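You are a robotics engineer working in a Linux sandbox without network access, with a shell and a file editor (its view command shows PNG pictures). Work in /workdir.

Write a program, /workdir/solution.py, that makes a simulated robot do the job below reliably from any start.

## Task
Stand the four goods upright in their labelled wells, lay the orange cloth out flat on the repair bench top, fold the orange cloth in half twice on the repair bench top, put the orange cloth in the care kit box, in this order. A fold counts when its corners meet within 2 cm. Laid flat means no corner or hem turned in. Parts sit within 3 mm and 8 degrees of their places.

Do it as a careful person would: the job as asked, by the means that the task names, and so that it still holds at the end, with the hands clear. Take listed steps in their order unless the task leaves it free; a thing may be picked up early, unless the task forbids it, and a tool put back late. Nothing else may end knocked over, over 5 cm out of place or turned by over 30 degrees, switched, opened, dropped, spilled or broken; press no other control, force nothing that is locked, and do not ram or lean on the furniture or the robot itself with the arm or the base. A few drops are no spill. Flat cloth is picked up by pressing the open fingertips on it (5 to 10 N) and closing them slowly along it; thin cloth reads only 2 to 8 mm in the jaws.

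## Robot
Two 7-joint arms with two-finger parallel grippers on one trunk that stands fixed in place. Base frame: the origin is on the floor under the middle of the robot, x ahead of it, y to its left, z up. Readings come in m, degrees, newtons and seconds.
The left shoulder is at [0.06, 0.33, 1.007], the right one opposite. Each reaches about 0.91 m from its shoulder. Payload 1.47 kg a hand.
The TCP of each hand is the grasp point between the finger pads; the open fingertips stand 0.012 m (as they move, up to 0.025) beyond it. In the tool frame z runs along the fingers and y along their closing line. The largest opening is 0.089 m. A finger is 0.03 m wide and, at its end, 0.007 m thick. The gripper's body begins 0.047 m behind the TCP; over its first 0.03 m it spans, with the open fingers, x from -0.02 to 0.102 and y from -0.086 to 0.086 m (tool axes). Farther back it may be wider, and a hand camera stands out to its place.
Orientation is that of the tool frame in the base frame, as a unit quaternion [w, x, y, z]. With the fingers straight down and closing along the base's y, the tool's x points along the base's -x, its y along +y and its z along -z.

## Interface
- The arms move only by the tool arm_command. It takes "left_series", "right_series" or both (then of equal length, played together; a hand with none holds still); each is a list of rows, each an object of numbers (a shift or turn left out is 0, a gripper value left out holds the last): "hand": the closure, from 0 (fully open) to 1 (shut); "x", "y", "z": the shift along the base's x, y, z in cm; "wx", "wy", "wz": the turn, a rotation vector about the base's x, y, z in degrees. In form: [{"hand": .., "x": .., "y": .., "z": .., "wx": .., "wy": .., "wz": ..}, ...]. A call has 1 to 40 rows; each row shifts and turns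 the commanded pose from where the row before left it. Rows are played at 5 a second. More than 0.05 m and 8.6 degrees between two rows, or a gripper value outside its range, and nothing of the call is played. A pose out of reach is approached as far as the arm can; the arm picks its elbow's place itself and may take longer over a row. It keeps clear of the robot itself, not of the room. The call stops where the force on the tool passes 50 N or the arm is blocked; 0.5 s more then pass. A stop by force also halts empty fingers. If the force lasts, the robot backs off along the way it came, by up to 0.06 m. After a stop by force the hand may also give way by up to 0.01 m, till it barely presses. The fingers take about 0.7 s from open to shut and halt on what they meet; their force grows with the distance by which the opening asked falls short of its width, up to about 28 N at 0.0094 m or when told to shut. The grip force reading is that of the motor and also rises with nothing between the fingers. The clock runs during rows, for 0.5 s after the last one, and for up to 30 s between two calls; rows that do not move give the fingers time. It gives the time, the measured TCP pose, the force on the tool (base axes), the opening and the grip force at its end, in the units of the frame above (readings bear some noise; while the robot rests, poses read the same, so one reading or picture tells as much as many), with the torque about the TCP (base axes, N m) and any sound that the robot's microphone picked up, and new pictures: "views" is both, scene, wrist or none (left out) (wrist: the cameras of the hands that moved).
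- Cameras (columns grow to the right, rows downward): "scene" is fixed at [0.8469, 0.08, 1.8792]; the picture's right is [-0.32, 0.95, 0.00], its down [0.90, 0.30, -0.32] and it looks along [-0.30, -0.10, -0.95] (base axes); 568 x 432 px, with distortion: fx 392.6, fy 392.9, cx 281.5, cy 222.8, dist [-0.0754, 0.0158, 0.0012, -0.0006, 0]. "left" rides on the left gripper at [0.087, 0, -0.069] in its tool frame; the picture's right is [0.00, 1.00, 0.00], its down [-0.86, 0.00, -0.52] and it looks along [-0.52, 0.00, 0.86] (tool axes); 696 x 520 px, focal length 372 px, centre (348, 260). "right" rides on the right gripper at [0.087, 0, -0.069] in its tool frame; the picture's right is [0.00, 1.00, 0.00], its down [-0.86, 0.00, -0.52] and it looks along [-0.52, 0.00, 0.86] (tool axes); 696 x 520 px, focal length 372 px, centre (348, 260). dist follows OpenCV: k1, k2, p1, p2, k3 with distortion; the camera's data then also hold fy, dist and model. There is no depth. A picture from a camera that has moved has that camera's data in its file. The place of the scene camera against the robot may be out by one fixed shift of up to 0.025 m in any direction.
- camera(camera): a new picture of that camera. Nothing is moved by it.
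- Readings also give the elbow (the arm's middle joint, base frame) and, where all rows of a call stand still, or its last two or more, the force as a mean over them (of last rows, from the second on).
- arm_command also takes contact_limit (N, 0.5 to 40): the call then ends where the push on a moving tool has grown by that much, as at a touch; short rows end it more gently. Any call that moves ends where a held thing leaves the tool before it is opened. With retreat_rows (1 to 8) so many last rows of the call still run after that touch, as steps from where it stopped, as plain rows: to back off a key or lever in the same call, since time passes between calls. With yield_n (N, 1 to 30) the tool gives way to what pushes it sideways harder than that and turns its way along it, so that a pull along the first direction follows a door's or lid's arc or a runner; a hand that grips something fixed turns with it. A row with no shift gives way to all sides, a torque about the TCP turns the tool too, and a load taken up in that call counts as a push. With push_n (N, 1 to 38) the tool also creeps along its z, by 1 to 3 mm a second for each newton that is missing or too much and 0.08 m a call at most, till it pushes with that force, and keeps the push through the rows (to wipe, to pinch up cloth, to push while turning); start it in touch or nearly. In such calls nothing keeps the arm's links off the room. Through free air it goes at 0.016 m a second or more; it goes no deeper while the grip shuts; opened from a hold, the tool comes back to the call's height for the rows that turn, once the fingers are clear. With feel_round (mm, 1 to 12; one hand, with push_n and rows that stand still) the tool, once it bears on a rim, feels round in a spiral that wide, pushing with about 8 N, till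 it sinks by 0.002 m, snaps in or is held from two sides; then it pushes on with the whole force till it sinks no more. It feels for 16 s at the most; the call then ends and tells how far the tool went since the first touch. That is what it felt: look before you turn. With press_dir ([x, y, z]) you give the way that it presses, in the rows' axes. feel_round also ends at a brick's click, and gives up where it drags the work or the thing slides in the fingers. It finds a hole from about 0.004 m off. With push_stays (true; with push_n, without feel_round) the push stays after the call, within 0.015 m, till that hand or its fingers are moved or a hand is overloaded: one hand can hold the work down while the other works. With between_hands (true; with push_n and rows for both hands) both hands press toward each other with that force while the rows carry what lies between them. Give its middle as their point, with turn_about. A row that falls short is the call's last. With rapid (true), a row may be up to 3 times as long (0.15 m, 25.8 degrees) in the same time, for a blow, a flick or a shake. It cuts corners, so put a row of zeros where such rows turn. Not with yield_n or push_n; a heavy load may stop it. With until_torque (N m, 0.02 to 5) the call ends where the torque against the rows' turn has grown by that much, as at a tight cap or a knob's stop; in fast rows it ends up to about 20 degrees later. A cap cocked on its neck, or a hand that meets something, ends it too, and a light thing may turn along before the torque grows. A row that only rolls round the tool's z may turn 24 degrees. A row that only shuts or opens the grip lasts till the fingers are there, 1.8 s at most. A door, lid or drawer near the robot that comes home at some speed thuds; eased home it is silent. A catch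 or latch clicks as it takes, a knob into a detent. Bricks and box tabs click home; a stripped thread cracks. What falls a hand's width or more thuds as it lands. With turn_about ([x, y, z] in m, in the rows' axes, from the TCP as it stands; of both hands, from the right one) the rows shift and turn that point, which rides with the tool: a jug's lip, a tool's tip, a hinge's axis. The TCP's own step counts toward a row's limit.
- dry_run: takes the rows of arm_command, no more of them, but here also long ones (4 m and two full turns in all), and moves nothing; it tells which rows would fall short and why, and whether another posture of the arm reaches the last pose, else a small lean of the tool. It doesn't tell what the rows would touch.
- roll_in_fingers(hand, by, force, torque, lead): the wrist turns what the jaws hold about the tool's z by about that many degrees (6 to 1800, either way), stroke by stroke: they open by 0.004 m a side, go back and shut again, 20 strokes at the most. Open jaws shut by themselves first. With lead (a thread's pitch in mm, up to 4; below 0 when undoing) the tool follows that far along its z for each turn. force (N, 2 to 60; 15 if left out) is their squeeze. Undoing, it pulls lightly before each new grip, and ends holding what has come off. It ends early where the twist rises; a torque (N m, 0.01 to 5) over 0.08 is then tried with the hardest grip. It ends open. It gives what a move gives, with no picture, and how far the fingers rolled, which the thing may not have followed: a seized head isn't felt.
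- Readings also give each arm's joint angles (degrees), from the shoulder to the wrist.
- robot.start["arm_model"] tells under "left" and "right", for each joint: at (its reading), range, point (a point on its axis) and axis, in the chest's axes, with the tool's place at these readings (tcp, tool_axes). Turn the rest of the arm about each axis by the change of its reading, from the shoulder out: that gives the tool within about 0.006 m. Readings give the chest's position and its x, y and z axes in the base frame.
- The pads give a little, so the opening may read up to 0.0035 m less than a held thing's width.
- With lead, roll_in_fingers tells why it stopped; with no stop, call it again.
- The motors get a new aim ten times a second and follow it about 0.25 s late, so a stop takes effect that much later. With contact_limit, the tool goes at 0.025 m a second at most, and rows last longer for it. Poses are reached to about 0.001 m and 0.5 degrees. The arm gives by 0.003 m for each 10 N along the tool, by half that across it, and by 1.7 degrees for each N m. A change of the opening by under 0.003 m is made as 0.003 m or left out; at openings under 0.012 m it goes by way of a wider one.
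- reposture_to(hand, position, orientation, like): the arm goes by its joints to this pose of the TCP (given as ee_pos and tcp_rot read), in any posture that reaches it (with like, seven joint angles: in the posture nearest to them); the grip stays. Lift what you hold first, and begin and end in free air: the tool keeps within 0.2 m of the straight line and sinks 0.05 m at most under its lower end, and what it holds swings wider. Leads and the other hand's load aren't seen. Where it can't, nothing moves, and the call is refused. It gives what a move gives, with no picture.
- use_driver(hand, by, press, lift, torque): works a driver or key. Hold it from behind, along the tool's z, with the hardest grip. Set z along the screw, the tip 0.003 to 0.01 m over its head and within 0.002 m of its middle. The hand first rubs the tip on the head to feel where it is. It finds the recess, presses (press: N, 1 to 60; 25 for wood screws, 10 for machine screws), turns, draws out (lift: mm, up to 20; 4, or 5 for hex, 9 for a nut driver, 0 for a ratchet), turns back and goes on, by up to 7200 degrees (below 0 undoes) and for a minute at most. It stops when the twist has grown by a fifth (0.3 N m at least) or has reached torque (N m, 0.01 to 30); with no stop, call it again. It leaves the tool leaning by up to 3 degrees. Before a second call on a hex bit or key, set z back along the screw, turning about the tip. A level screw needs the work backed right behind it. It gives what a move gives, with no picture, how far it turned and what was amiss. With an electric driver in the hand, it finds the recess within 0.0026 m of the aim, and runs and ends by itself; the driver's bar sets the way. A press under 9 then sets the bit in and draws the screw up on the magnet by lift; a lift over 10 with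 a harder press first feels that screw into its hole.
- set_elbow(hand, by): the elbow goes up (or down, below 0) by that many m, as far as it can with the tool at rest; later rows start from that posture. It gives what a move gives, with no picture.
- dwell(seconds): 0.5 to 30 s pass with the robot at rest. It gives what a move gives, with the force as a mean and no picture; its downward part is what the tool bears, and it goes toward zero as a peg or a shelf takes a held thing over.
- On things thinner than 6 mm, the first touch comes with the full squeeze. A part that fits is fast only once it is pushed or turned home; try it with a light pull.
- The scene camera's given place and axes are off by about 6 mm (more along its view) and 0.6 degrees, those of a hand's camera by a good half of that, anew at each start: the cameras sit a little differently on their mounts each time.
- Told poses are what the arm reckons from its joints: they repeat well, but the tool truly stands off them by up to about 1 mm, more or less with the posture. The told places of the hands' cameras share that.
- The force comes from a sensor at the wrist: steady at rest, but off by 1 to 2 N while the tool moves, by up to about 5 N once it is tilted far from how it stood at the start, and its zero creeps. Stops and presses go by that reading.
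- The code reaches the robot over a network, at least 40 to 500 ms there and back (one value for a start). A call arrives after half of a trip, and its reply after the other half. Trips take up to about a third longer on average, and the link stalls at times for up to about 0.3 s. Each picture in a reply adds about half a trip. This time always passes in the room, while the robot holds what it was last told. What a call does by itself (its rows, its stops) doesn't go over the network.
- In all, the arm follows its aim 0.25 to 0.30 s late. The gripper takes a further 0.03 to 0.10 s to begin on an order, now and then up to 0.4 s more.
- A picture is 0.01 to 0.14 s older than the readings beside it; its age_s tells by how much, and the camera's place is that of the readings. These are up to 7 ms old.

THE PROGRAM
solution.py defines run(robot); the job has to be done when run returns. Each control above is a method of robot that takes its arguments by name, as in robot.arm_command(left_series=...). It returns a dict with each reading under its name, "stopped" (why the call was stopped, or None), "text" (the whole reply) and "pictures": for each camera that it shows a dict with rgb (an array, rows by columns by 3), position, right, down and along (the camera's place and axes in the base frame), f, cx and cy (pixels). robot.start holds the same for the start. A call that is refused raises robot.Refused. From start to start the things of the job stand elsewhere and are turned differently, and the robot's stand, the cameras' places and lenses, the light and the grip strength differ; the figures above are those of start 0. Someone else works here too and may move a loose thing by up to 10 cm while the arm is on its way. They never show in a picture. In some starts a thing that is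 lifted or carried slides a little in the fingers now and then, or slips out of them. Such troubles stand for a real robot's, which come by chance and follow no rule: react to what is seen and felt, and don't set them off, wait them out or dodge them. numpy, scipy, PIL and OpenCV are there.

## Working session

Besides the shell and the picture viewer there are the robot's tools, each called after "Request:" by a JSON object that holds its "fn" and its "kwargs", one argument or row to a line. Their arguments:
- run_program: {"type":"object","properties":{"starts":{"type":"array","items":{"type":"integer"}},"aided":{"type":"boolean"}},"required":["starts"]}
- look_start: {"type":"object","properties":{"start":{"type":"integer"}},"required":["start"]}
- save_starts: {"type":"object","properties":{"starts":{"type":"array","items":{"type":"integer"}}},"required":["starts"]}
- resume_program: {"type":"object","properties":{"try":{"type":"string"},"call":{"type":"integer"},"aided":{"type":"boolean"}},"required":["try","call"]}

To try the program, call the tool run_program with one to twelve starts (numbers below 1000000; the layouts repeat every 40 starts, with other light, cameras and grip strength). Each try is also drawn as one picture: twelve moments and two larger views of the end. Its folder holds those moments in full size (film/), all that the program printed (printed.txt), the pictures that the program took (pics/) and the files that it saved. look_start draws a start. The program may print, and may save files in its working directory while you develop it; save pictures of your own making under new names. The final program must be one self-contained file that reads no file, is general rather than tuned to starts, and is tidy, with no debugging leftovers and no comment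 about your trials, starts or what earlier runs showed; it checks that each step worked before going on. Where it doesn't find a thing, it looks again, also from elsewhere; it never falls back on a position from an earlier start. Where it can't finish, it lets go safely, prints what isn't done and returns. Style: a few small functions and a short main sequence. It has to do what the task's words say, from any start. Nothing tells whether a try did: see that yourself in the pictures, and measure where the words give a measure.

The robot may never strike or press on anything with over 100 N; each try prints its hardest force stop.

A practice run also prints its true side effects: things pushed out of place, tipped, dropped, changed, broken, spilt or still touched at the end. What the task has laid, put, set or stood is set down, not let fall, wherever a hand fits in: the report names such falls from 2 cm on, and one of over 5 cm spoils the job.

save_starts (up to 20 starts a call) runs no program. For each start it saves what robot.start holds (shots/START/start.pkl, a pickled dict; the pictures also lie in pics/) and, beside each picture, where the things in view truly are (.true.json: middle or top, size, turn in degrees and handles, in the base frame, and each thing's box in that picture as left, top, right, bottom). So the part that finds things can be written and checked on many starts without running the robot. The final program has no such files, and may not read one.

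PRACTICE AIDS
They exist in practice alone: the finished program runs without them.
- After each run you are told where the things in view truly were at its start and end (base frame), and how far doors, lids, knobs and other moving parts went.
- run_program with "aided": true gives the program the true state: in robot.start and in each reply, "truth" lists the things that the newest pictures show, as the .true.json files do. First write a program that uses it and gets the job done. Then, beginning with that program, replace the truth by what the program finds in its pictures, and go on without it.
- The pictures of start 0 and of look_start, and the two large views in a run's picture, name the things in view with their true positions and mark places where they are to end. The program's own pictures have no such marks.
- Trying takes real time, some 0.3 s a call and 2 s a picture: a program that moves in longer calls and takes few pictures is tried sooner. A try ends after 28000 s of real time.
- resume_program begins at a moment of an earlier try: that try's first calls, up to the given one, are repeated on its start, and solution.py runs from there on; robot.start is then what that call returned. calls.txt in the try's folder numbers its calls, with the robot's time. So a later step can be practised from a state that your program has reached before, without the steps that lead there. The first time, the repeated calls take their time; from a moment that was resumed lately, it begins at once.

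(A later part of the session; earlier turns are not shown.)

View /workdir/v/b.png

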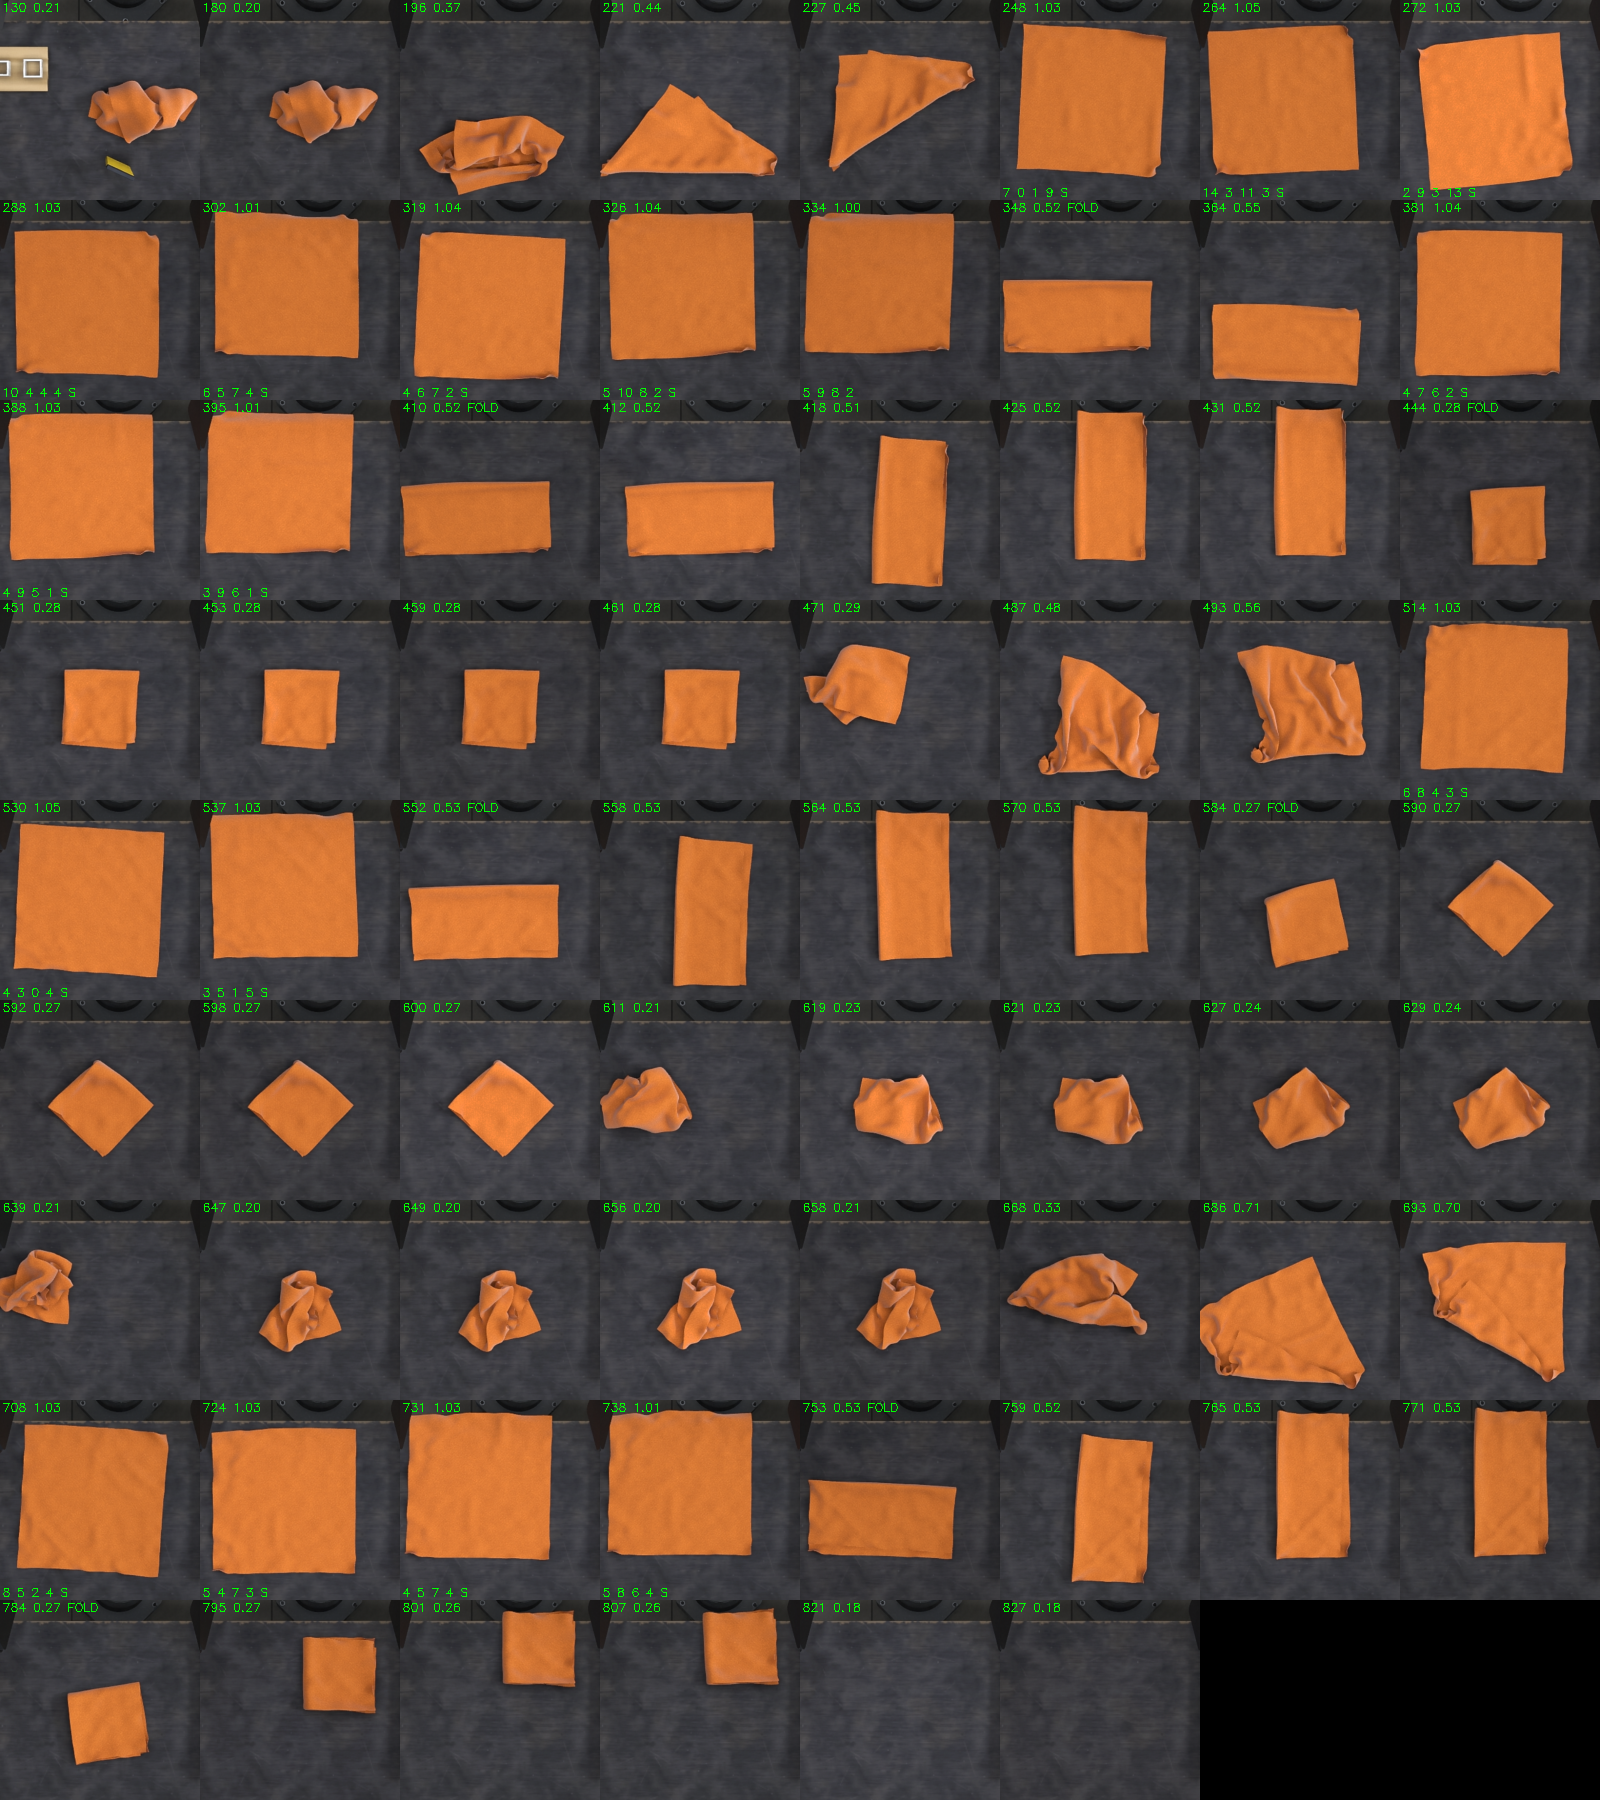

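View /workdir/v/c.png

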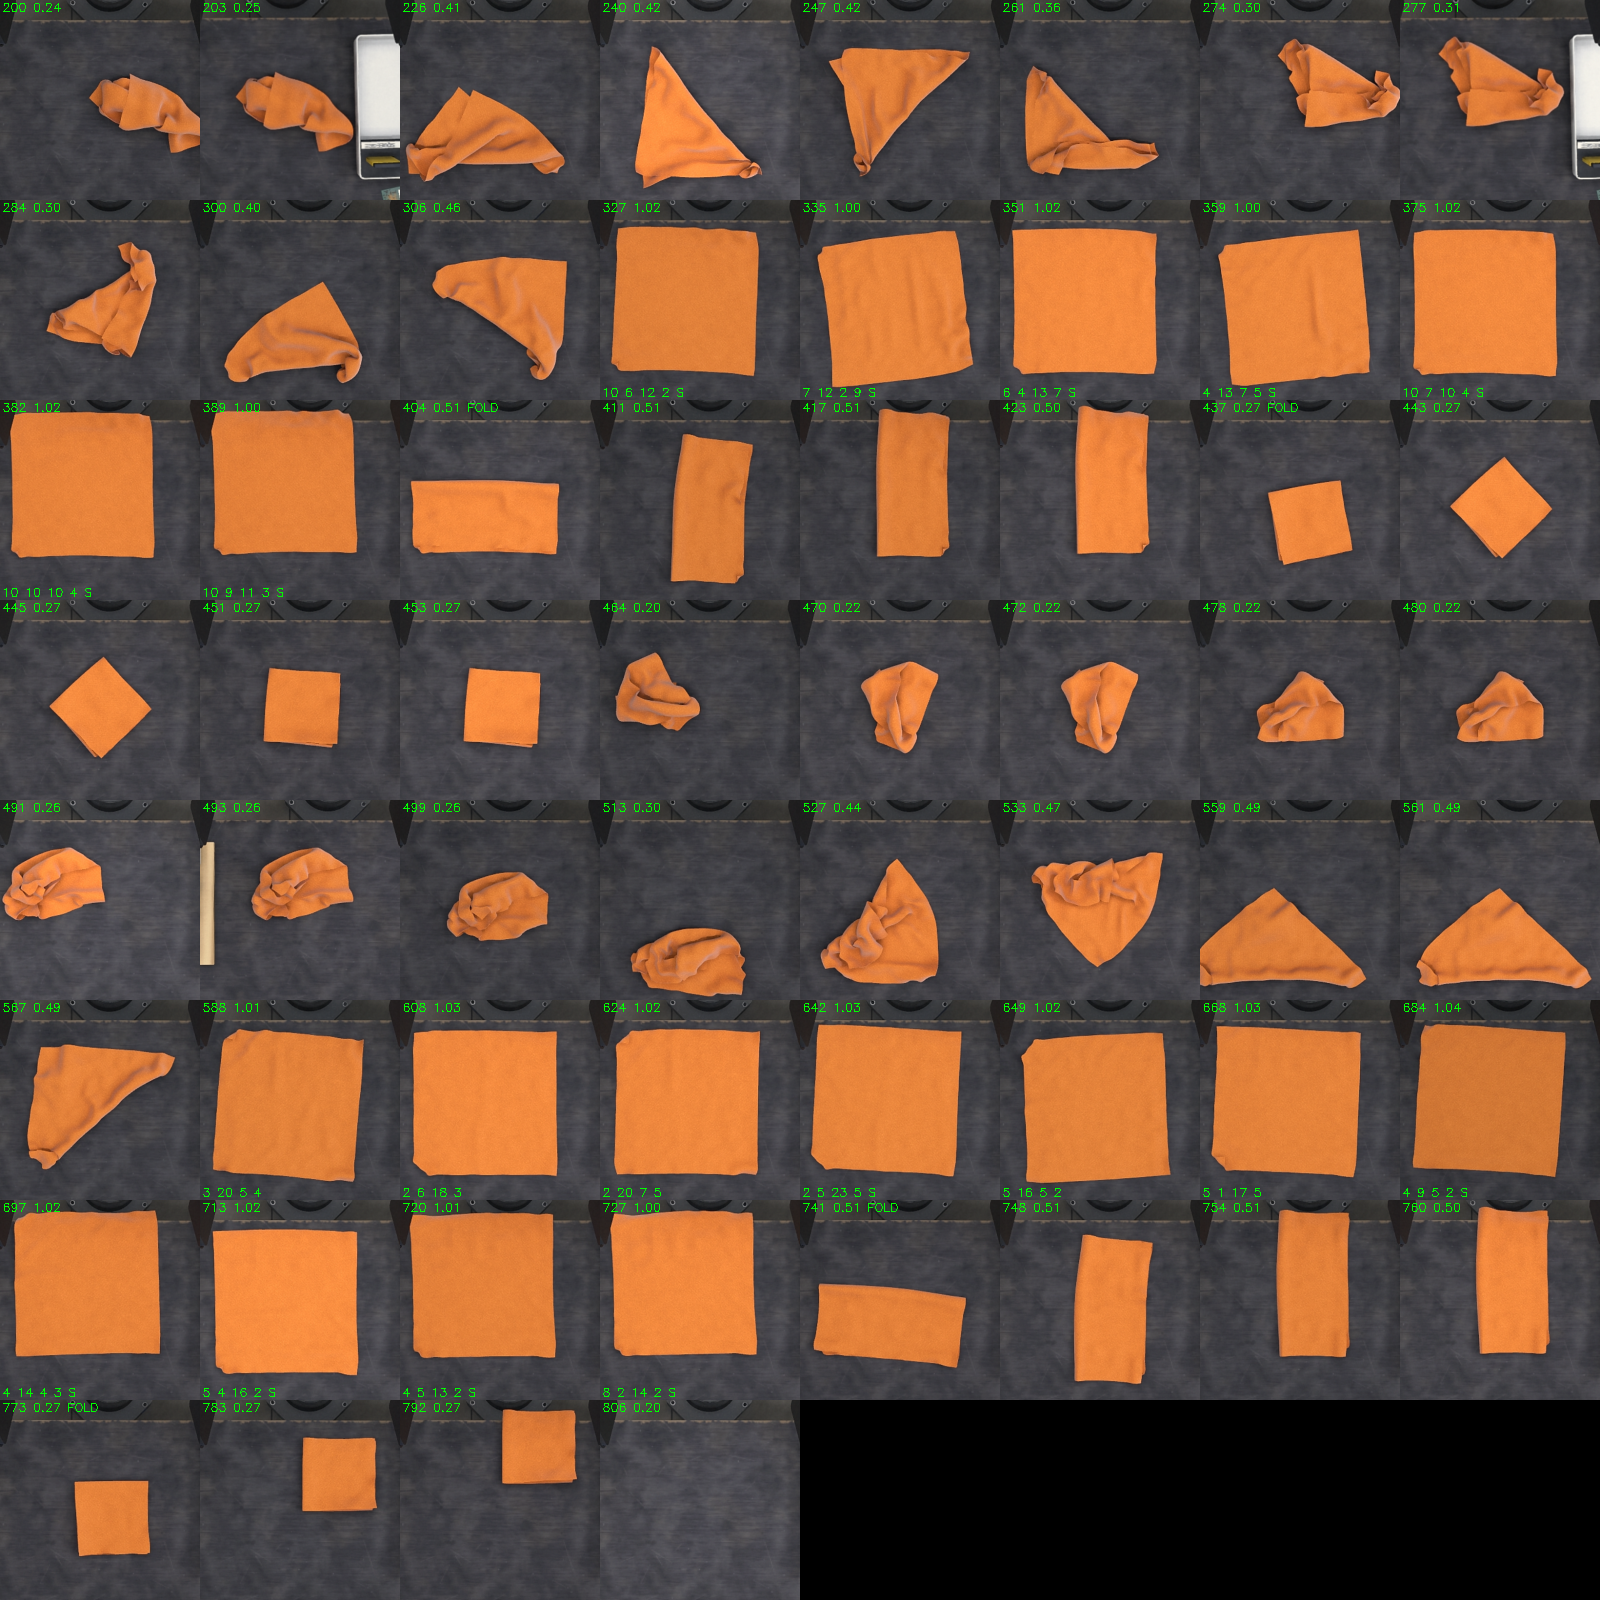

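```bash
cd /workdir && cat src/cloth.py
```

```text
# ---------------------------------------------------------------- the stand

def look_for_stand(rig, bench):
    """The (x, y, yaw) of the empty stand's small middle holder; the yaw points to the board's right or far end."""
    for dy in (-0.53, -0.65, -0.4):
        plan = Plan(rig.view('right', (0.62, bench.box[1] + dy), 0.3, 0, 28), (FRONT + 0.01, -0.75), (BACK - 0.02, 0.2), 0.006, 0.002)
        mask = cv2.morphologyEx(cv2.morphologyEx(colour_mask(plan.rgb, 'wood'), cv2.MORPH_OPEN, disc(3)), cv2.MORPH_CLOSE, disc(7))
        for outline in outlines(mask)[:3]:
            corners = cv2.boxPoints(cv2.minAreaRect(np.float32(plan.place(outline))))
            short, long = sorted(np.diff(corners[:3], axis=0), key=np.linalg.norm)
            log('stand', corners.mean(0), np.linalg.norm([short, long], axis=1), bearing(long), (tr('stand') or {}).get('centre'))  #D
            if np.allclose(np.linalg.norm([short, long], axis=1), (0.09, 0.25), atol=0.015):
                yaw = wrap(bearing(long) + 50, 180) - 50
                return np.r_[corners.mean(0) + 0.018 * heading(yaw), yaw]
    raise Trouble('the stand is not in view')


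def move_stand(rig, start, end):
    def pose(place, height):
        return fingertip_pose(rig, 'right', place[:2], height, place[2]) or rig.reaching('right', above(place, height), place[2])
    rig.move({'right': [pose(start, 0.04)]}, opening=0.06)
    rig.move({'right': [pose(start, 0.009)]}, contact_limit=5)
    rig.grip(['right'], 0, 2)
    log('stand grip', rig.opening('right'), rig.tip('right'))  #D
    if not 0.01 < rig.opening('right') < 0.045:
        raise Trouble('the fingers missed the stand')
    rig.move({'right': [pose(start, 0.014), pose(end, 0.014)]}, step=0.015)
    rig.move({'right': [pose(end, 0.008)]}, contact_limit=4)
    release(rig, 'right', 0.03)


def move_stand_aside(rig, bench):
    """Turns the stand end-on within the length of bench that it took up, to make room for the cloth."""
    place = look_for_stand(rig, bench)
    if bench.stand_home is None or abs(place[2] - bench.stand_home[2]) < 5:
        bench.stand_home = place
    aside = bench.stand_home[1] - 0.06
    move_stand(rig, place, (0.66, aside, 0))
    low, high = aside + 0.045 + 0.22, bench.box[1] - BOX[1] - 0.22
    bench.lane = np.clip(0, low, high) if low < high else (low + high) / 2


def put_stand_back(rig, bench):
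    move_stand(rig, look_for_stand(rig, bench), bench.stand_home)
    if not np.allclose(look_for_stand(rig, bench), bench.stand_home, 0, (0.02, 0.02, 10)):
        raise Trouble('the stand is not in its place')


# ---------------------------------------------------------------- seeing the cloth

SIDE = 0.29         # side of the square cloth
INSET = 0.019       # from a side of the cloth to the middle of a pad that grips its corner
OVERHANG = (0.023, 0.024, 0.026)    # how far it juts over the bench's edge to be gripped flat, by its number of folds


def look_down(rig, bench, y):
    """A map of the bench round this y, set right by where that camera first saw the front edge."""
    hand = nearer_hand(y)
    plan = Plan(rig.view(hand, (0.62, y), 0.35, 0, 28), (FRONT - 0.075, y - 0.35), (0.93, y + 0.35), 0.002)
    shade = np.log1p(cv2.GaussianBlur(np.float32(plan.rgb[..., 0]), (0, 0), 1))[62:80, 200:500]
    plan.low[0] -= bench.edge_errors.setdefault(hand, plan.step * (np.percentile(shade[4:] - shade[:-4], 65, 1).argmax() - 7))
    log('edge', hand, bench.edge_errors[hand])  #D
    return plan


def look_at_cloth(rig, bench):
    """The cloth's outline on the bench as seen from straight above: anticlockwise, a point a mm."""
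    spots = [bench.lane, bench.box[1], bench.lane - 0.25]
    for count, y in enumerate(spots):
        plan = look_down(rig, bench, y)
        mask = cv2.morphologyEx(colour_mask(plan.rgb, 'orange'), cv2.MORPH_CLOSE, disc(15))
        found = [o for o in outlines(cv2.morphologyEx(mask, cv2.MORPH_OPEN, disc(3))) if plan.place(o.mean(0))[0] < BACK]
        if found and area(found[0]) > 3000:
            outline = resampled(plan.place(found[0]))
            if abs(outline[:, 1] - y).max() < 0.2 or abs(outline[:, 1].mean() - y) < 0.04 or count > 3:
                snap('cloth', plan, [c.point for c in corners_of(outline) if c.score > 0.01], [], rig, outline)  #D
                bench.plan = plan
                return outline
            spots.insert(count + 1, outline[:, 1].mean())
    raise Trouble('the cloth is not in view')


def resampled(outline):
    if cv2.contourArea(outline.astype(np.float32), True) < 0:
        outline = outline[::-1]
    outline = np.mean([np.roll(outline, k, 0) for k in (-1, 0, 1)], 0)
    closed = np.r_[outline, outline[:1]]
    length = np.r_[0, np.cumsum(np.linalg.norm(np.diff(closed, axis=0), axis=1))]
    return np.stack([np.interp(np.arange(0, length[-1], 0.001), length, c) for c in closed.T], 1)


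def straight_run(outline, start, way):
    """The end of the straight stretch of the outline that begins at index `start`."""
    points = outline[(start + way * np.arange(min(340, len(outline) // 2))) % len(outline)] - outline[start]
    for n in range(12, len(points), 2):
        along = unit(points[n])
        if np.abs(points[:n] @ [-along[1], along[0]]).max() > 0.003 + 0.00003 * n:
            break
    return outline[start] + points[n - 4]


class Corner:
    """A sharp point of the outline, with the straight edges that leave it anticlockwise and clockwise."""

    def __init__(self, outline, index):
        self.point = outline[index]
        self.ends = [straight_run(outline, index, way) for way in (1, -1)]
        self.lengths = [np.linalg.norm(end - self.point) for end in self.ends]
        self.edges = [unit(outline[(index + way * int(np.clip(1000 * n, 15, 50))) % len(outline)]
                           - outline[(index + way * 4) % len(outline)]) for way, n in zip((1, -1), self.lengths)]
        self.angle = (bearing(self.edges[1]) - bearing(self.edges[0])) % 360
        self.inward = heading(bearing(self.edges[0]) + self.angle / 2)
        self.score = (min(min(self.lengths), 0.1) + 0.3 * min(max(self.lengths), 0.1)) * np.exp(-((self.angle - 88) / 25) ** 2)


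def bends(outline, span):
    """By how many degrees the outline turns at each point, judged over so many mm on either side."""
    ahead, behind = np.roll(outline, -span, 0) - outline, outline - np.roll(outline, span, 0)
    return wrap(np.degrees(np.arctan2(ahead[:, 1], ahead[:, 0]) - np.arctan2(behind[:, 1], behind[:, 0])))


def corners_of(outline):
    bend = bends(outline, 10)
    peak = np.max([np.roll(bend, k) for k in range(-12, 13)], 0)
    return [Corner(outline, i) for i in np.flatnonzero((bend >= peak) & ((bend > min(30, bend.max() - 1)) | (bends(outline, 25) > 45)))]


def tips_of(outline):
    """The indices of the four tips of a roughly oblong outline, anticlockwise from the near left one."""
    box = cv2.boxPoints(cv2.minAreaRect(np.float32(outline)))
    ways = [unit(unit(box[k] - box[k - 1]) + unit(box[k] - box[k - 3])) for k in range(4)]
    return [np.argmax(outline @ way) for way in sorted(ways, key=lambda w: (bearing(w) - 90) % 360)]


def quadrilateral(outline):
    """Where the lines of the four sides meet, in the order of the tips."""
    tips, lines = tips_of(outline), []
    for start, end in zip(tips, np.roll(tips, -1)):
        length = (end - start) % len(outline)
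        side = np.roll(outline, -start, 0)[length // 10:length - length // 10 + 2]
        dx, dy, x, y = cv2.fitLine(np.float32(1000 * side), cv2.DIST_HUBER, 0, 0.01, 0.001).ravel()
        lines.append(np.cross((x / 1000, y / 1000, 1), (dx, dy, 0)))
    corners = np.cross(np.roll(lines, 1, 0), lines)
    return corners[:, :2] / (corners[:, 2:] + 1e-6)


def sides(quad):
    return np.linalg.norm(np.roll(quad, -1, 0) - quad, axis=1)


def missing_tips(outline):
    """How far the outline stays behind each corner of its quadrilateral."""
    return np.array([((corner - outline) @ unit(corner - outline.mean(0))).min() for corner in quadrilateral(outline)])


def bluntness(outline):
    """For each tip, from 0 if it is whole and square to 1 or more if it curls."""
    return (90 - bends(outline, 15)[tips_of(outline)] + 2000 * missing_tips(outline)) / 50


def has_shape(outline, folds):
    """Whether the outline is that of the flat cloth folded so often, with all its tips."""
    quad, size = quadrilateral(outline), SIDE * np.array([[1, 1], [0.5, 1], [0.5, 0.5]][folds])
    excess = np.sort((sides(quad)[:2] + sides(quad)[2:]) / 2) - size
    skewed = np.r_[sides(quad)[:2] - sides(quad)[2:], np.ptp(np.linalg.norm(quad[:2] - quad[2:], axis=1))]
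    log('shape', folds, area(outline) / size.prod(), np.round(1000 * excess), np.round(1000 * skewed), np.round(1000 * missing_tips(outline)))  #D
    return (abs(excess - 0.004).max() < 0.01 and (excess.sum() < 0.0185 or not folds)
            and abs(skewed).max() < 0.022 and missing_tips(outline).max() < 0.018)


def falls_short(plan, outline):
    """Whether the edge of the top layer shows across the far half of the folded cloth."""
    corners = np.sort(np.int32((quadrilateral(outline) - plan.low) / plan.step), 0)
    shade = plan.shade(1.3)[corners[2, 0] - 75:corners[2, 0] - 17, corners[1, 1] + 15:corners[2, 1] - 15]
    log('short', (np.abs(shade[2:] - shade[:-2]).max(0) > 0.05).mean())  #D
    return (np.abs(shade[2:] - shade[:-2]).max(0) > 0.05).mean() > 0.5


def curls_back(plan, outline):
    """Whether a far tip of the top layer stands up and casts a deep shadow."""
    inside = cv2.fillPoly(np.zeros(plan.rgb.shape[:2], np.uint8), [np.int32((outline - plan.low) / plan.step)[:, ::-1]], 1)
    pixels = np.argwhere(cv2.erode(inside, disc(15)))
    shade, places = plan.shade(2)[tuple(pixels.T)], plan.place(pixels[:, ::-1])
    patches = [shade[np.linalg.norm(places - corner, axis=1) < 0.045] for corner in quadrilateral(outline)[2:]]
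    log('dark', [np.median(patch) - patch.min() for patch in patches])  #D
    return max(np.median(patch) - patch.min() for patch in patches) > 0.4


def corners_meet(plan, outline, far, slack):
    """Whether the top layer ends on the tips that lay at `far` before the fold."""
    log('moved', np.linalg.norm(outline[tips_of(outline)[2:]] - far, axis=1))  #D
    return (np.linalg.norm(outline[tips_of(outline)[2:]] - far, axis=1).max() < slack
            and not falls_short(plan, outline) and not curls_back(plan, outline))


# ---------------------------------------------------------------- fingertips on the cloth

def fingertip_pose(rig, hand, spot, height, yaw):
    """Both fingertips at one height over `spot`: if the reach demands a lean, it is about their closing line."""
    way = heading(yaw) * np.sign(heading(yaw) @ heading(rig.azimuth(hand, spot)))
    for lean in range(33):
        axes = attitude(yaw, lean * way)
        position = above(spot, height + 0.014 * np.sin(np.radians(lean))) - TIP * axes[:, 2]
        if rig.stretch(hand, position, axes) < 0.97:
            return position, axes
    return None


def aim(rig, bench, hand, middle, outward, travel, opening):
    """(pose, direction) for jaws in line with `outward`, or as near it as the reach and the room allow, that will travel so far."""
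    ahead = rig.azimuth(hand, middle)
    for askew, liked in product((0, 15, -15, 30, -30, 45, -45), (75 * SIGN[hand], -60 * SIGN[hand])):
        way = heading(bearing(outward) + askew)
        yaw = ahead + liked + wrap(bearing(way) + 90 - ahead - liked, 180)
        ends = sorted([middle, middle + travel * outward], key=lambda p: np.linalg.norm(p - rig.shoulder[hand][:2]))
        if pose := fingertip_pose(rig, hand, ends[1], 0.002, yaw):
            poses = [(pose[0] + np.r_[spot - ends[1], 0], pose[1]) for spot in (middle, *ends)]
            if all(clearance(p, opening, bench.obstacles()) > 0.01 for p in poses):
                return poses[0], way
    return None


def aim_pinch(rig, bench, hand, point, inward):
    return aim(rig, bench, hand, point + 0.019 * inward, -inward, -0.04, 0.054)


def touch_down(rig, poses, opening):
    poses = {h: lifted(pose, fingertip(opening) - TIP) for h, pose in poses.items()}
    rig.move({h: [rig.raised(h, pose, 0.06), lifted(pose, 0.02)] for h, pose in poses.items()}, opening=opening)
    rig.move({h: [pose] for h, pose in poses.items()}, contact_limit=8)


def work_jaws(rig, ways, widths, **options):
    """Takes the jaws through these widths such that only the finger toward each hand's way moves."""
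    series = {}
    for hand, way in ways.items():
        _, across, along = rig.pose(hand)[1].T
        rows = series[hand] = [{} for _ in range(len(widths) + 2)]
        for k, (was, width) in enumerate(zip(widths, widths[1:])):
            shift = (width - was) / 2 * across * np.sign(across[:2] @ way) - (fingertip(width) - fingertip(was)) * along
            rows[k + 2].update(zip('xyz', map(float, 100 * shift)))
            rows[k + 3].update(hand=closure(width), wz=0.3 * (-1) ** k)
    rig.command(series, **options)


def rise(rig, hands, height=0.06):
    rig.move({h: [rig.raised(h, rig.pose(h), height)] for h in hands}, step=0.03)


def let_go(rig, hands):
    rig.grip(hands, 0.04)
    rise(rig, hands, 0.1)


def pinch(rig, aims):
    """Presses the open fingertips on the cloth and sweeps the outer one in; a hand that misses tries farther in."""
    if not all(aims.values()):
        raise Trouble('the cloth is out of reach')
    rig.park(*(h for h in HANDS if h not in aims))
    for deeper in (0, 0.012):
        touch_down(rig, {h: (position - np.r_[deeper * way, 0], axes) for h, ((position, axes), way) in aims.items()}, 0.054)
        work_jaws(rig, {h: way for h, (_, way) in aims.items()}, np.r_[np.linspace(0.054, 0.012, 5), 0], push_n=7)
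        log_cloth(rig, 'pinched', aims)  #D
        aims = {h: aims[h] for h in aims if not 0.001 < rig.opening(h) < 0.02}
        if not aims:
            return
        let_go(rig, list(aims))
    raise Trouble('the fingers do not catch the cloth')


def slide(rig, start, end, twist, span=0):
    """Moves and turns the whole cloth under the open fingertips of one hand, or under both hands `span` apart."""
    parts = np.linspace(0, 1, int(np.clip(max(np.linalg.norm(end - start) / 0.012, abs(twist) / 4), 3, 36)))
    poses, series = {}, {}
    for hand in HANDS if span else [nearer_hand(start[1] + end[1])]:
        track = np.array([start + part * (end - start) + SIGN[hand] * span / 2 * heading(90 + (part - 0.5) * twist) for part in parts])
        far = max(track, key=lambda spot: np.linalg.norm(spot - rig.shoulder[hand][:2]))
        if span:
            pose = rig.reaching(hand, above(far, 0.004), 80 * SIGN[hand] - twist / 2, (0, -10 * SIGN[hand]))
        elif not (pose := fingertip_pose(rig, hand, far, 0.003, rig.azimuth(hand, start) - twist + np.clip(twist, -130, 130))):
            raise Trouble('the cloth is out of reach')
        poses[hand] = pose[0] + np.r_[track[0] - far, 0], pose[1]
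< truncated lines 284-358 >
...points of the outline, scored by how much they look like the ends of one hem."""

    def __init__(self, outline, left, right):
        self.corners, self.points = (left, right), np.array([left.point, right.point])
        self.gap, self.skew = np.linalg.norm(left.point - right.point), wrap(bearing(left.point - right.point) - 90)
        depth, across = ((outline - right.point) @ turn(UP * self.skew)[:2, :2]).T
        self.is_near = depth.mean() > 0
        rim = [(depth * np.sign(depth.mean()))[abs(across - part * self.gap) < 0.005].min(initial=1) for part in np.linspace(0.1, 0.9, 9)]
        crooked = max(np.abs(rim).max(), min(depth.max(), -depth.min()))
        self.is_hem = (self.is_near and crooked < 0.022 and 0.68 < self.gap / SIDE < 1.08 and max(left.score, right.score) > 0.05
                       and area(outline) > 0.42 * SIDE ** 2)
        self.hem = self.points + np.outer((rim[-1], rim[0]), heading(self.skew))
        self.score = (left.score + right.score + (0.3 + 6 * max(left.score, right.score) / (1 + (crooked / 0.025) ** 2)) * min(self.gap, 0.28)
                      - 0.5 * crooked - 4 * area(outline) * (self.gap > 1.12 * SIDE) - abs(self.skew) * area(outline) / 100)

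    def aims(self, rig, bench):
        aims = {h: is_free(bench, c.point) and aim_pinch(rig, bench, h, c.point, c.inward) for h, c in zip(HANDS, self.corners)}
        if abs(self.skew) > 40 or not all(aims.values()):
            return None
        left, right = (position[:2] - 0.027 * way + np.outer((0, 0.03, 0.06), axes[:2, 0]) for (position, axes), way in aims.values())
        return aims if np.linalg.norm(left[:, None] - right, axis=2).min() > 0.125 else None


def pairs_of(outline, expected=None):
    """The pairs to lift the cloth by, best first: those that it lies beyond, but not the one that it was last laid down by."""
    pairs = [Pair(outline, a, b) for a, b in product(corners_of(outline), repeat=2) if np.linalg.norm(a.point - b.point) > 0.15]
    if area(outline) < 0.33 * SIDE ** 2:
        pairs = [p for p in pairs if abs(p.skew) < 90]
    else:
        pairs = [p for p in pairs if p.is_near and p.points[:, 0].min() < FRONT + 0.25 and (abs(p.skew) < 50 or area(outline) < 0.85 * SIDE ** 2)]
    return sorted(pairs, key=lambda p: (expected is not None and 5 * np.linalg.norm(p.points - expected, axis=1).clip(0.03).sum()) - p.score)


def pull_taut(rig, stage, gap):
    """Lifts the cloth and parts the hands till it begins to pull; returns their distance."""
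    slack = np.inf
    while True:
        rig.move(stage(gap, (0.125, 0.31)), step=0.03)
        if not all(map(rig.holds, HANDS)):
            raise Trouble('the cloth slipped out')
        pull = (rig.force('right')[1] - rig.force('left')[1]) / 2
        slack = min(slack + 0.1, pull)
        if pull - slack > 0.7 or gap > 1.3 * SIDE:
            log('taut', gap, pull - slack, rig.opening('left'), rig.opening('right'))  #D
            return gap - min(0.012, (pull - slack) / 300)
        gap += 0.012 if abs(gap - 0.84 * SIDE) < 0.04 else 0.02


def spread(rig, bench, pair):
    """Pinches up two points, pulls them apart and draws the cloth onto the bench over its edge, which opens what is tucked under."""
    def stage(gap, *way):
        return {h: [rig.reaching(h, above((FRONT + x, bench.lane - 0.02 + SIGN[h] * gap / 2), z), yaws[h], (0, -(5 + 25 * z) * SIGN[h]))
                    for x, z in way] for h in HANDS}
    pinch(rig, pair.aims(rig, bench))
    yaws = {h: rig.yaw(h) - pair.skew - wrap(bearing(c.inward) - pair.skew - 180 * (not pair.is_near)) for h, c in zip(HANDS, pair.corners)}
    yaws = {h: SIGN[h] * np.clip(SIGN[h] * yaw + 45, -20, 125) for h, yaw in yaws.items()}
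    gap = np.clip(0.9 * np.linalg.norm(rig.tip('left') - rig.tip('right')), 0.09, 0.78 * SIDE)
    rig.move({h: [rig.raised(h, rig.pose(h), 0.05), rig.reaching(h, above(rig.tip(h), 0.13), yaws[h], (0, -8 * SIGN[h]))] for h in HANDS}, step=0.03)
    rig.move(stage(pull_taut(rig, stage, gap), *DRAPE), step=0.025)
    let_go(rig, HANDS)


def turn_over(rig, bench, hem):
    """Takes a hem by its ends without creasing it and draws the cloth off the bench and on again."""
    def stage(gap, *way):
        return {h: [edgewise(rig, h, above((FRONT + x, y + SIGN[h] * gap / 2), z), -35 * x, 5 + 600 * z * max(0, 0.23 - gap))
                    for x, z in way] for h in HANDS}
    y, gap = bench.lane - 0.03, np.linalg.norm(hem[0] - hem[1]) - 2 * INSET
    draw_to_edge(rig, hem, OVERHANG[0] + 0.004, y)
    if not grip_overhang(rig, {h: y + SIGN[h] * gap / 2 for h in HANDS}):
        raise Trouble('the fingers missed the edge of the cloth')
    if gap + 2 * INSET < 0.98 * SIDE:
        gap = pull_taut(rig, stage, gap - 0.015)
    rig.move(stage(gap, (0.05, 0.29), *DRAPE), step=0.025)
    lay_edge(rig, np.array([(FRONT + DRAPE[-1][0], y + SIGN[h] * gap / 2) for h in HANDS]), 5)


def trail(rig, bench, hand):
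    """Lays what one hand holds along the middle of the free part of the bench."""
    rig.grip([OTHER[hand]], OPEN)
    rise(rig, [hand], 0.3)
    rig.park(OTHER[hand])
    way = [((0.62, bench.lane - 0.15 * SIGN[hand]), 0.38), ((0.62, bench.lane + 0.15 * SIGN[hand]), 0.02)]
    rig.move({hand: [rig.reaching(hand, above(xy, height), 70 * SIGN[hand]) for xy, height in way]}, step=0.03)
    let_go(rig, [hand])


def drag_out(rig, bench, outline):
    """Lets the cloth hang from near its outermost point, which parts its layers, and lays it down anew."""
    middle = outline.mean(0)
    corners = sorted((c for c in corners_of(outline) if is_free(bench, c.point)), key=lambda c: -np.linalg.norm(c.point - middle))
    for point, inward in [(c.point + 0.03 * c.inward, c.inward) for c in corners] + [(middle, heading(90))]:
        hand = nearer_hand(point[1])
        if aimed := aim_pinch(rig, bench, hand, point, inward):
            break
    pinch(rig, {hand: aimed})
    trail(rig, bench, hand)


def attempt(move, rig, bench, subject):
    """Returns the move if it went through; else a hand that still holds the cloth lays it down."""
    log('MOVE', move.__name__)  #D
    try:
        move(rig, bench, subject)
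        return move
    except Trouble:
        import sys; log('TROUBLE', sys.exc_info()[1])  #D
        if holding := [h for h in HANDS if rig.holds(h)]:
            trail(rig, bench, holding[0])
    return None


def open_out(rig, bench, outline):
    """Turns the best pair toward the robot and lifts the cloth by it; returns the move that came of it."""
    pairs, start = pairs_of(outline), outline.mean(0)
    if pairs and is_free(bench, start) and (abs(pairs[0].skew) > 20 if pairs[0].is_hem else not pairs[0].aims(rig, bench)):
        turned = (np.r_[pairs[0].points, outline] - start) @ turn(UP * pairs[0].skew)[:2, :2]
        end = (0.65, bench.lane) - (turned.max(0) + turned.min(0)) / 2
        slide(rig, start, end, -pairs[0].skew)
        outline = look_at_cloth(rig, bench)
        pairs = pairs_of(outline, end + turned[:2])
    for pair in pairs:
        if pair.is_hem and abs(pair.skew) < 25:
            return attempt(turn_over, rig, bench, pair.hem)
        if pair.aims(rig, bench):
            return attempt(spread, rig, bench, pair)
    return None if pairs and is_free(bench, start) else attempt(drag_out, rig, bench, outline)


def is_open(bench, outline):
    """Whether the cloth lies in one layer but for narrow flaps, with a whole side toward the robot."""
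    quad = quadrilateral(outline)
    return (area(outline) > max(0.85 * SIDE ** 2, 0.92 * area(quad)) and missing_tips(outline)[:2].max() < 0.026
            and sides(quad)[0] > 0.85 * SIDE and is_free(bench, quad.mean(0) + (0, 0.1)))


def near_hem(outline):
    """The ends of the near side, less what is turned in at its tips."""
    left, right = quadrilateral(outline)[:2]
    return np.array([left, right]) + np.outer(np.clip(missing_tips(outline)[:2] - 0.009, 0, 0.02) * (1, -1), unit(right - left))


def lay_flat(rig, bench, outline):
    """Opens the cloth out and turns it over by its hems till it is square and no tip curls, whichever face it will show in the fold.

    A flap along a side, or a far tip that is tucked under, is first turned to the front, where that opens it."""
    move, sizes, turns = None, [0, 0], 0
    for _ in range(20):
        rig.check_time()
        sizes.append(area(outline) / SIDE ** 2)
        if move is turn_over and is_open(bench, outline):
            right, left = bluntness(outline)[2:] * has_shape(outline, 0)
            if max(right, left) > 0.95 or np.diff(sides(quadrilateral(outline)))[::2].sum() > 0.02:
                outline = turn_round(rig, bench, outline, bench.lane - 0.01, 0.18, 'right' if right > max(left, 0.95) else 'left')
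        if is_open(bench, outline):
            move = attempt(turn_over, rig, bench, near_hem(outline))
        elif sizes[-1] < sizes[-3] + 0.04:
            move, sizes = attempt(drag_out, rig, bench, outline), [0, 0]
        else:
            move = open_out(rig, bench, outline)
        turns = {turn_over: turns + 1, None: turns}.get(move, 0)
        other_face, outline = bluntness(outline)[2:], look_at_cloth(rig, bench)
        log('blunt', turns, other_face, bluntness(outline))  #D
        if move is turn_over and turns > 1 and has_shape(outline, 0) and max(*other_face - 0.2, *bluntness(outline)) < 0.85 + 0.1 * turns:
            bench.folds = 0
            return outline
    raise Trouble('the cloth does not come flat')


# ---------------------------------------------------------------- folding and packing the cloth

ARCH = ((0.4, 0.1), (0.55, 0.11), (0.7, 0.087)), ((0.92, 0.04), (1, 0.018))    # (part of the way, height) of a fold, up and down


def take_side(rig, bench, outline, y):
    """Slides the cloth till its near side juts over the edge and grips it there; returns its corners.

    What droops is reckoned from the far side, less a little for a tip that curls."""
    quad, overhang = quadrilateral(outline), OVERHANG[bench.folds]
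    seen = sides(outline[tips_of(outline)])[[3, 1]].clip(SIDE - 0.007, SIDE + 0.007) if outline[:, 0].min() > FRONT else SIDE
    lengths = (seen - 0.001, SIDE, 0.51 * SIDE)[bench.folds] - np.clip(0.6 * missing_tips(outline)[:2] - 0.003, 0, 0.005)
    thickest, change = (0.02, 0.003) if bench.folds < 2 else (0.008, -0.004)
    for slack in (0.006, 0.007, 0.01, 0.01):
        draw_to_edge(rig, quad[:2], overhang, y)
        outline = look_at_cloth(rig, bench)
        quad = quadrilateral(outline)
        quad[:, 0] = outline[tips_of(outline), 0][[3, 2, 2, 3]] - (*lengths, 0, 0)
        places = {h: corner[1] - INSET * SIGN[h] for h, corner in zip(HANDS, quad)} if bench.folds < 2 else {'left': quad[:2, 1].mean()}
        log('there', quad)  #D
        if abs(quad[:2, 0] - FRONT + overhang).max() < slack:
            if grip_overhang(rig, places, thickest):
                return quad
            overhang += change
    raise Trouble('the edge of the cloth cannot be gripped')


def far_tip(rig, hand, expected):
    """Where the hand, halfway through a fold, sees the far tip on its side: lifting the near side may have shifted it."""
    plan = Plan(rig.picture(hand), expected - 0.035, expected + 0.035, 0.003)
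    points = plan.place(np.argwhere(cv2.morphologyEx(colour_mask(plan.rgb, 'orange'), cv2.MORPH_OPEN, disc(3)))[:, ::-1])
    snap('far', plan, [expected], [], rig)  #D
    if not 300 < len(points) < 3000:
        return expected
    return np.array([points[np.argmax(points @ (1, SIGN[hand])), 0], SIGN[hand] * np.percentile(SIGN[hand] * points[:, 1], 99)])


def fold(rig, bench, outline):
    """Both hands take a short side by its ends and lay it on the other one."""
    def swing(way):
        sideways = np.average(far[:, 1] - quad[:2, 1], weights=(1, 1 - folds))
        ends = np.c_[far[:, 0] - hems, starts[:, 1] + sideways]
        rig.move({h: [edgewise(rig, h, above(start + part * (end - start), z), 10 - 20 * part, 35 + part * (inward - 35)) for part, z in way]
                  for h, start, end in zip(HANDS, starts, ends)}, step=0.02)
        return ends
    folds = bench.folds
    y, inward = min(0, bench.lane - 0.04 + 0.06 * folds), (5, 22)[folds]
    if np.diff(sides(quadrilateral(outline)))[1] > 0.1:
        outline = turn_round(rig, bench, outline, y)
    quad, bench.folds = take_side(rig, bench, outline, y), None
    starts, far, hems = np.array([rig.tip(h)[:2] for h in HANDS]), quad[:1:-1], FRONT + 0.0025 - quad[:2, 0]
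    swing(ARCH[0])
    far = far + [far_tip(rig, h, tip) - tip for h, tip in zip(HANDS[:2 - folds], far)]
    log('drift', far - quad[:1:-1])  #D
    held = lay_edge(rig, swing(ARCH[1]), inward, 0.007 * folds)
    outline = look_at_cloth(rig, bench)
    if held and has_shape(outline, folds + 1) and corners_meet(bench.plan, outline, far[::-1], (0.033, 0.025)[folds]):
        bench.folds = folds + 1
    return outline


def pack(rig, bench, outline):
    """The left hand grips all four hems over the bench's edge and draws the cloth into the box over its side wall."""
    look_for_box(rig, bench)
    quad = take_side(rig, bench, turn_round(rig, bench, outline, bench.box[1] - 0.24), bench.box[1] - 0.24)
    middle, ready, yaw = quad.mean(0), in_box(bench.box, (-0.038, -0.22)), bench.box[2] - 90
    way = [(middle + part * (ready - middle) - (middle[0] - FRONT) * heading(part * yaw), 0.04, part) for part in (0.25, 0.5, 0.75, 1)]
    way += [(in_box(bench.box, (-0.038, y)), z, 1) for y, z in ((-0.13, 0.07), (-0.04, 0.06), (0.042, 0.028))]
    rig.move({'left': [rig.reaching('left', above(xy, z), 90 + part * (yaw - 14), 38 * heading(yaw - 20 * part)) for xy, z, part in way]},
             step=0.014)
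    log_cloth(rig, 'at', ['left']); log('q', rig.last['left_joint angles'])  #D
    rig.grip(['left'], 0.02)
    rig.shift('left', -0.07 * rig.pose('left')[1][:, 2], step=0.015, slack=0.05)
    rise(rig, ['left'], 0.15)
    look_for_box(rig, bench)
    return look_at_cloth(rig, bench)


def is_packed(bench, outline):
    local = (outline - bench.box[:2]) @ turn(UP * bench.box[2])[:2, :2]
    return np.abs(local - (-0.035, 0)).max() < 0.112


def fold_and_pack_cloth(rig, bench):
    """Goes on from what is seen after each step; a cloth that has lost its shape is laid flat again."""
    rig.rest = {h: rig.reaching(h, above((0.6, bench.lane + 0.33 * SIGN[h]), 0.3), 0) for h in HANDS}
    bench.clutter = np.zeros((0, 3))
    outline = look_at_cloth(rig, bench)
    for _ in range(12):
        in_shape = bench.folds is not None and has_shape(outline, bench.folds)
        if in_shape and bench.folds == 2 and is_packed(bench, outline):
            return
        if not in_shape or not is_free(bench, outline.mean(0)):
            bench.folds = None
        if bench.folds is not None: log('MOVE', ['fold', 'fold', 'pack'][bench.folds])  #D
        outline = {None: lay_flat, 0: fold, 1: fold, 2: pack}[bench.folds](rig, bench, outline)
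    raise Trouble('the cloth does not come right')
```

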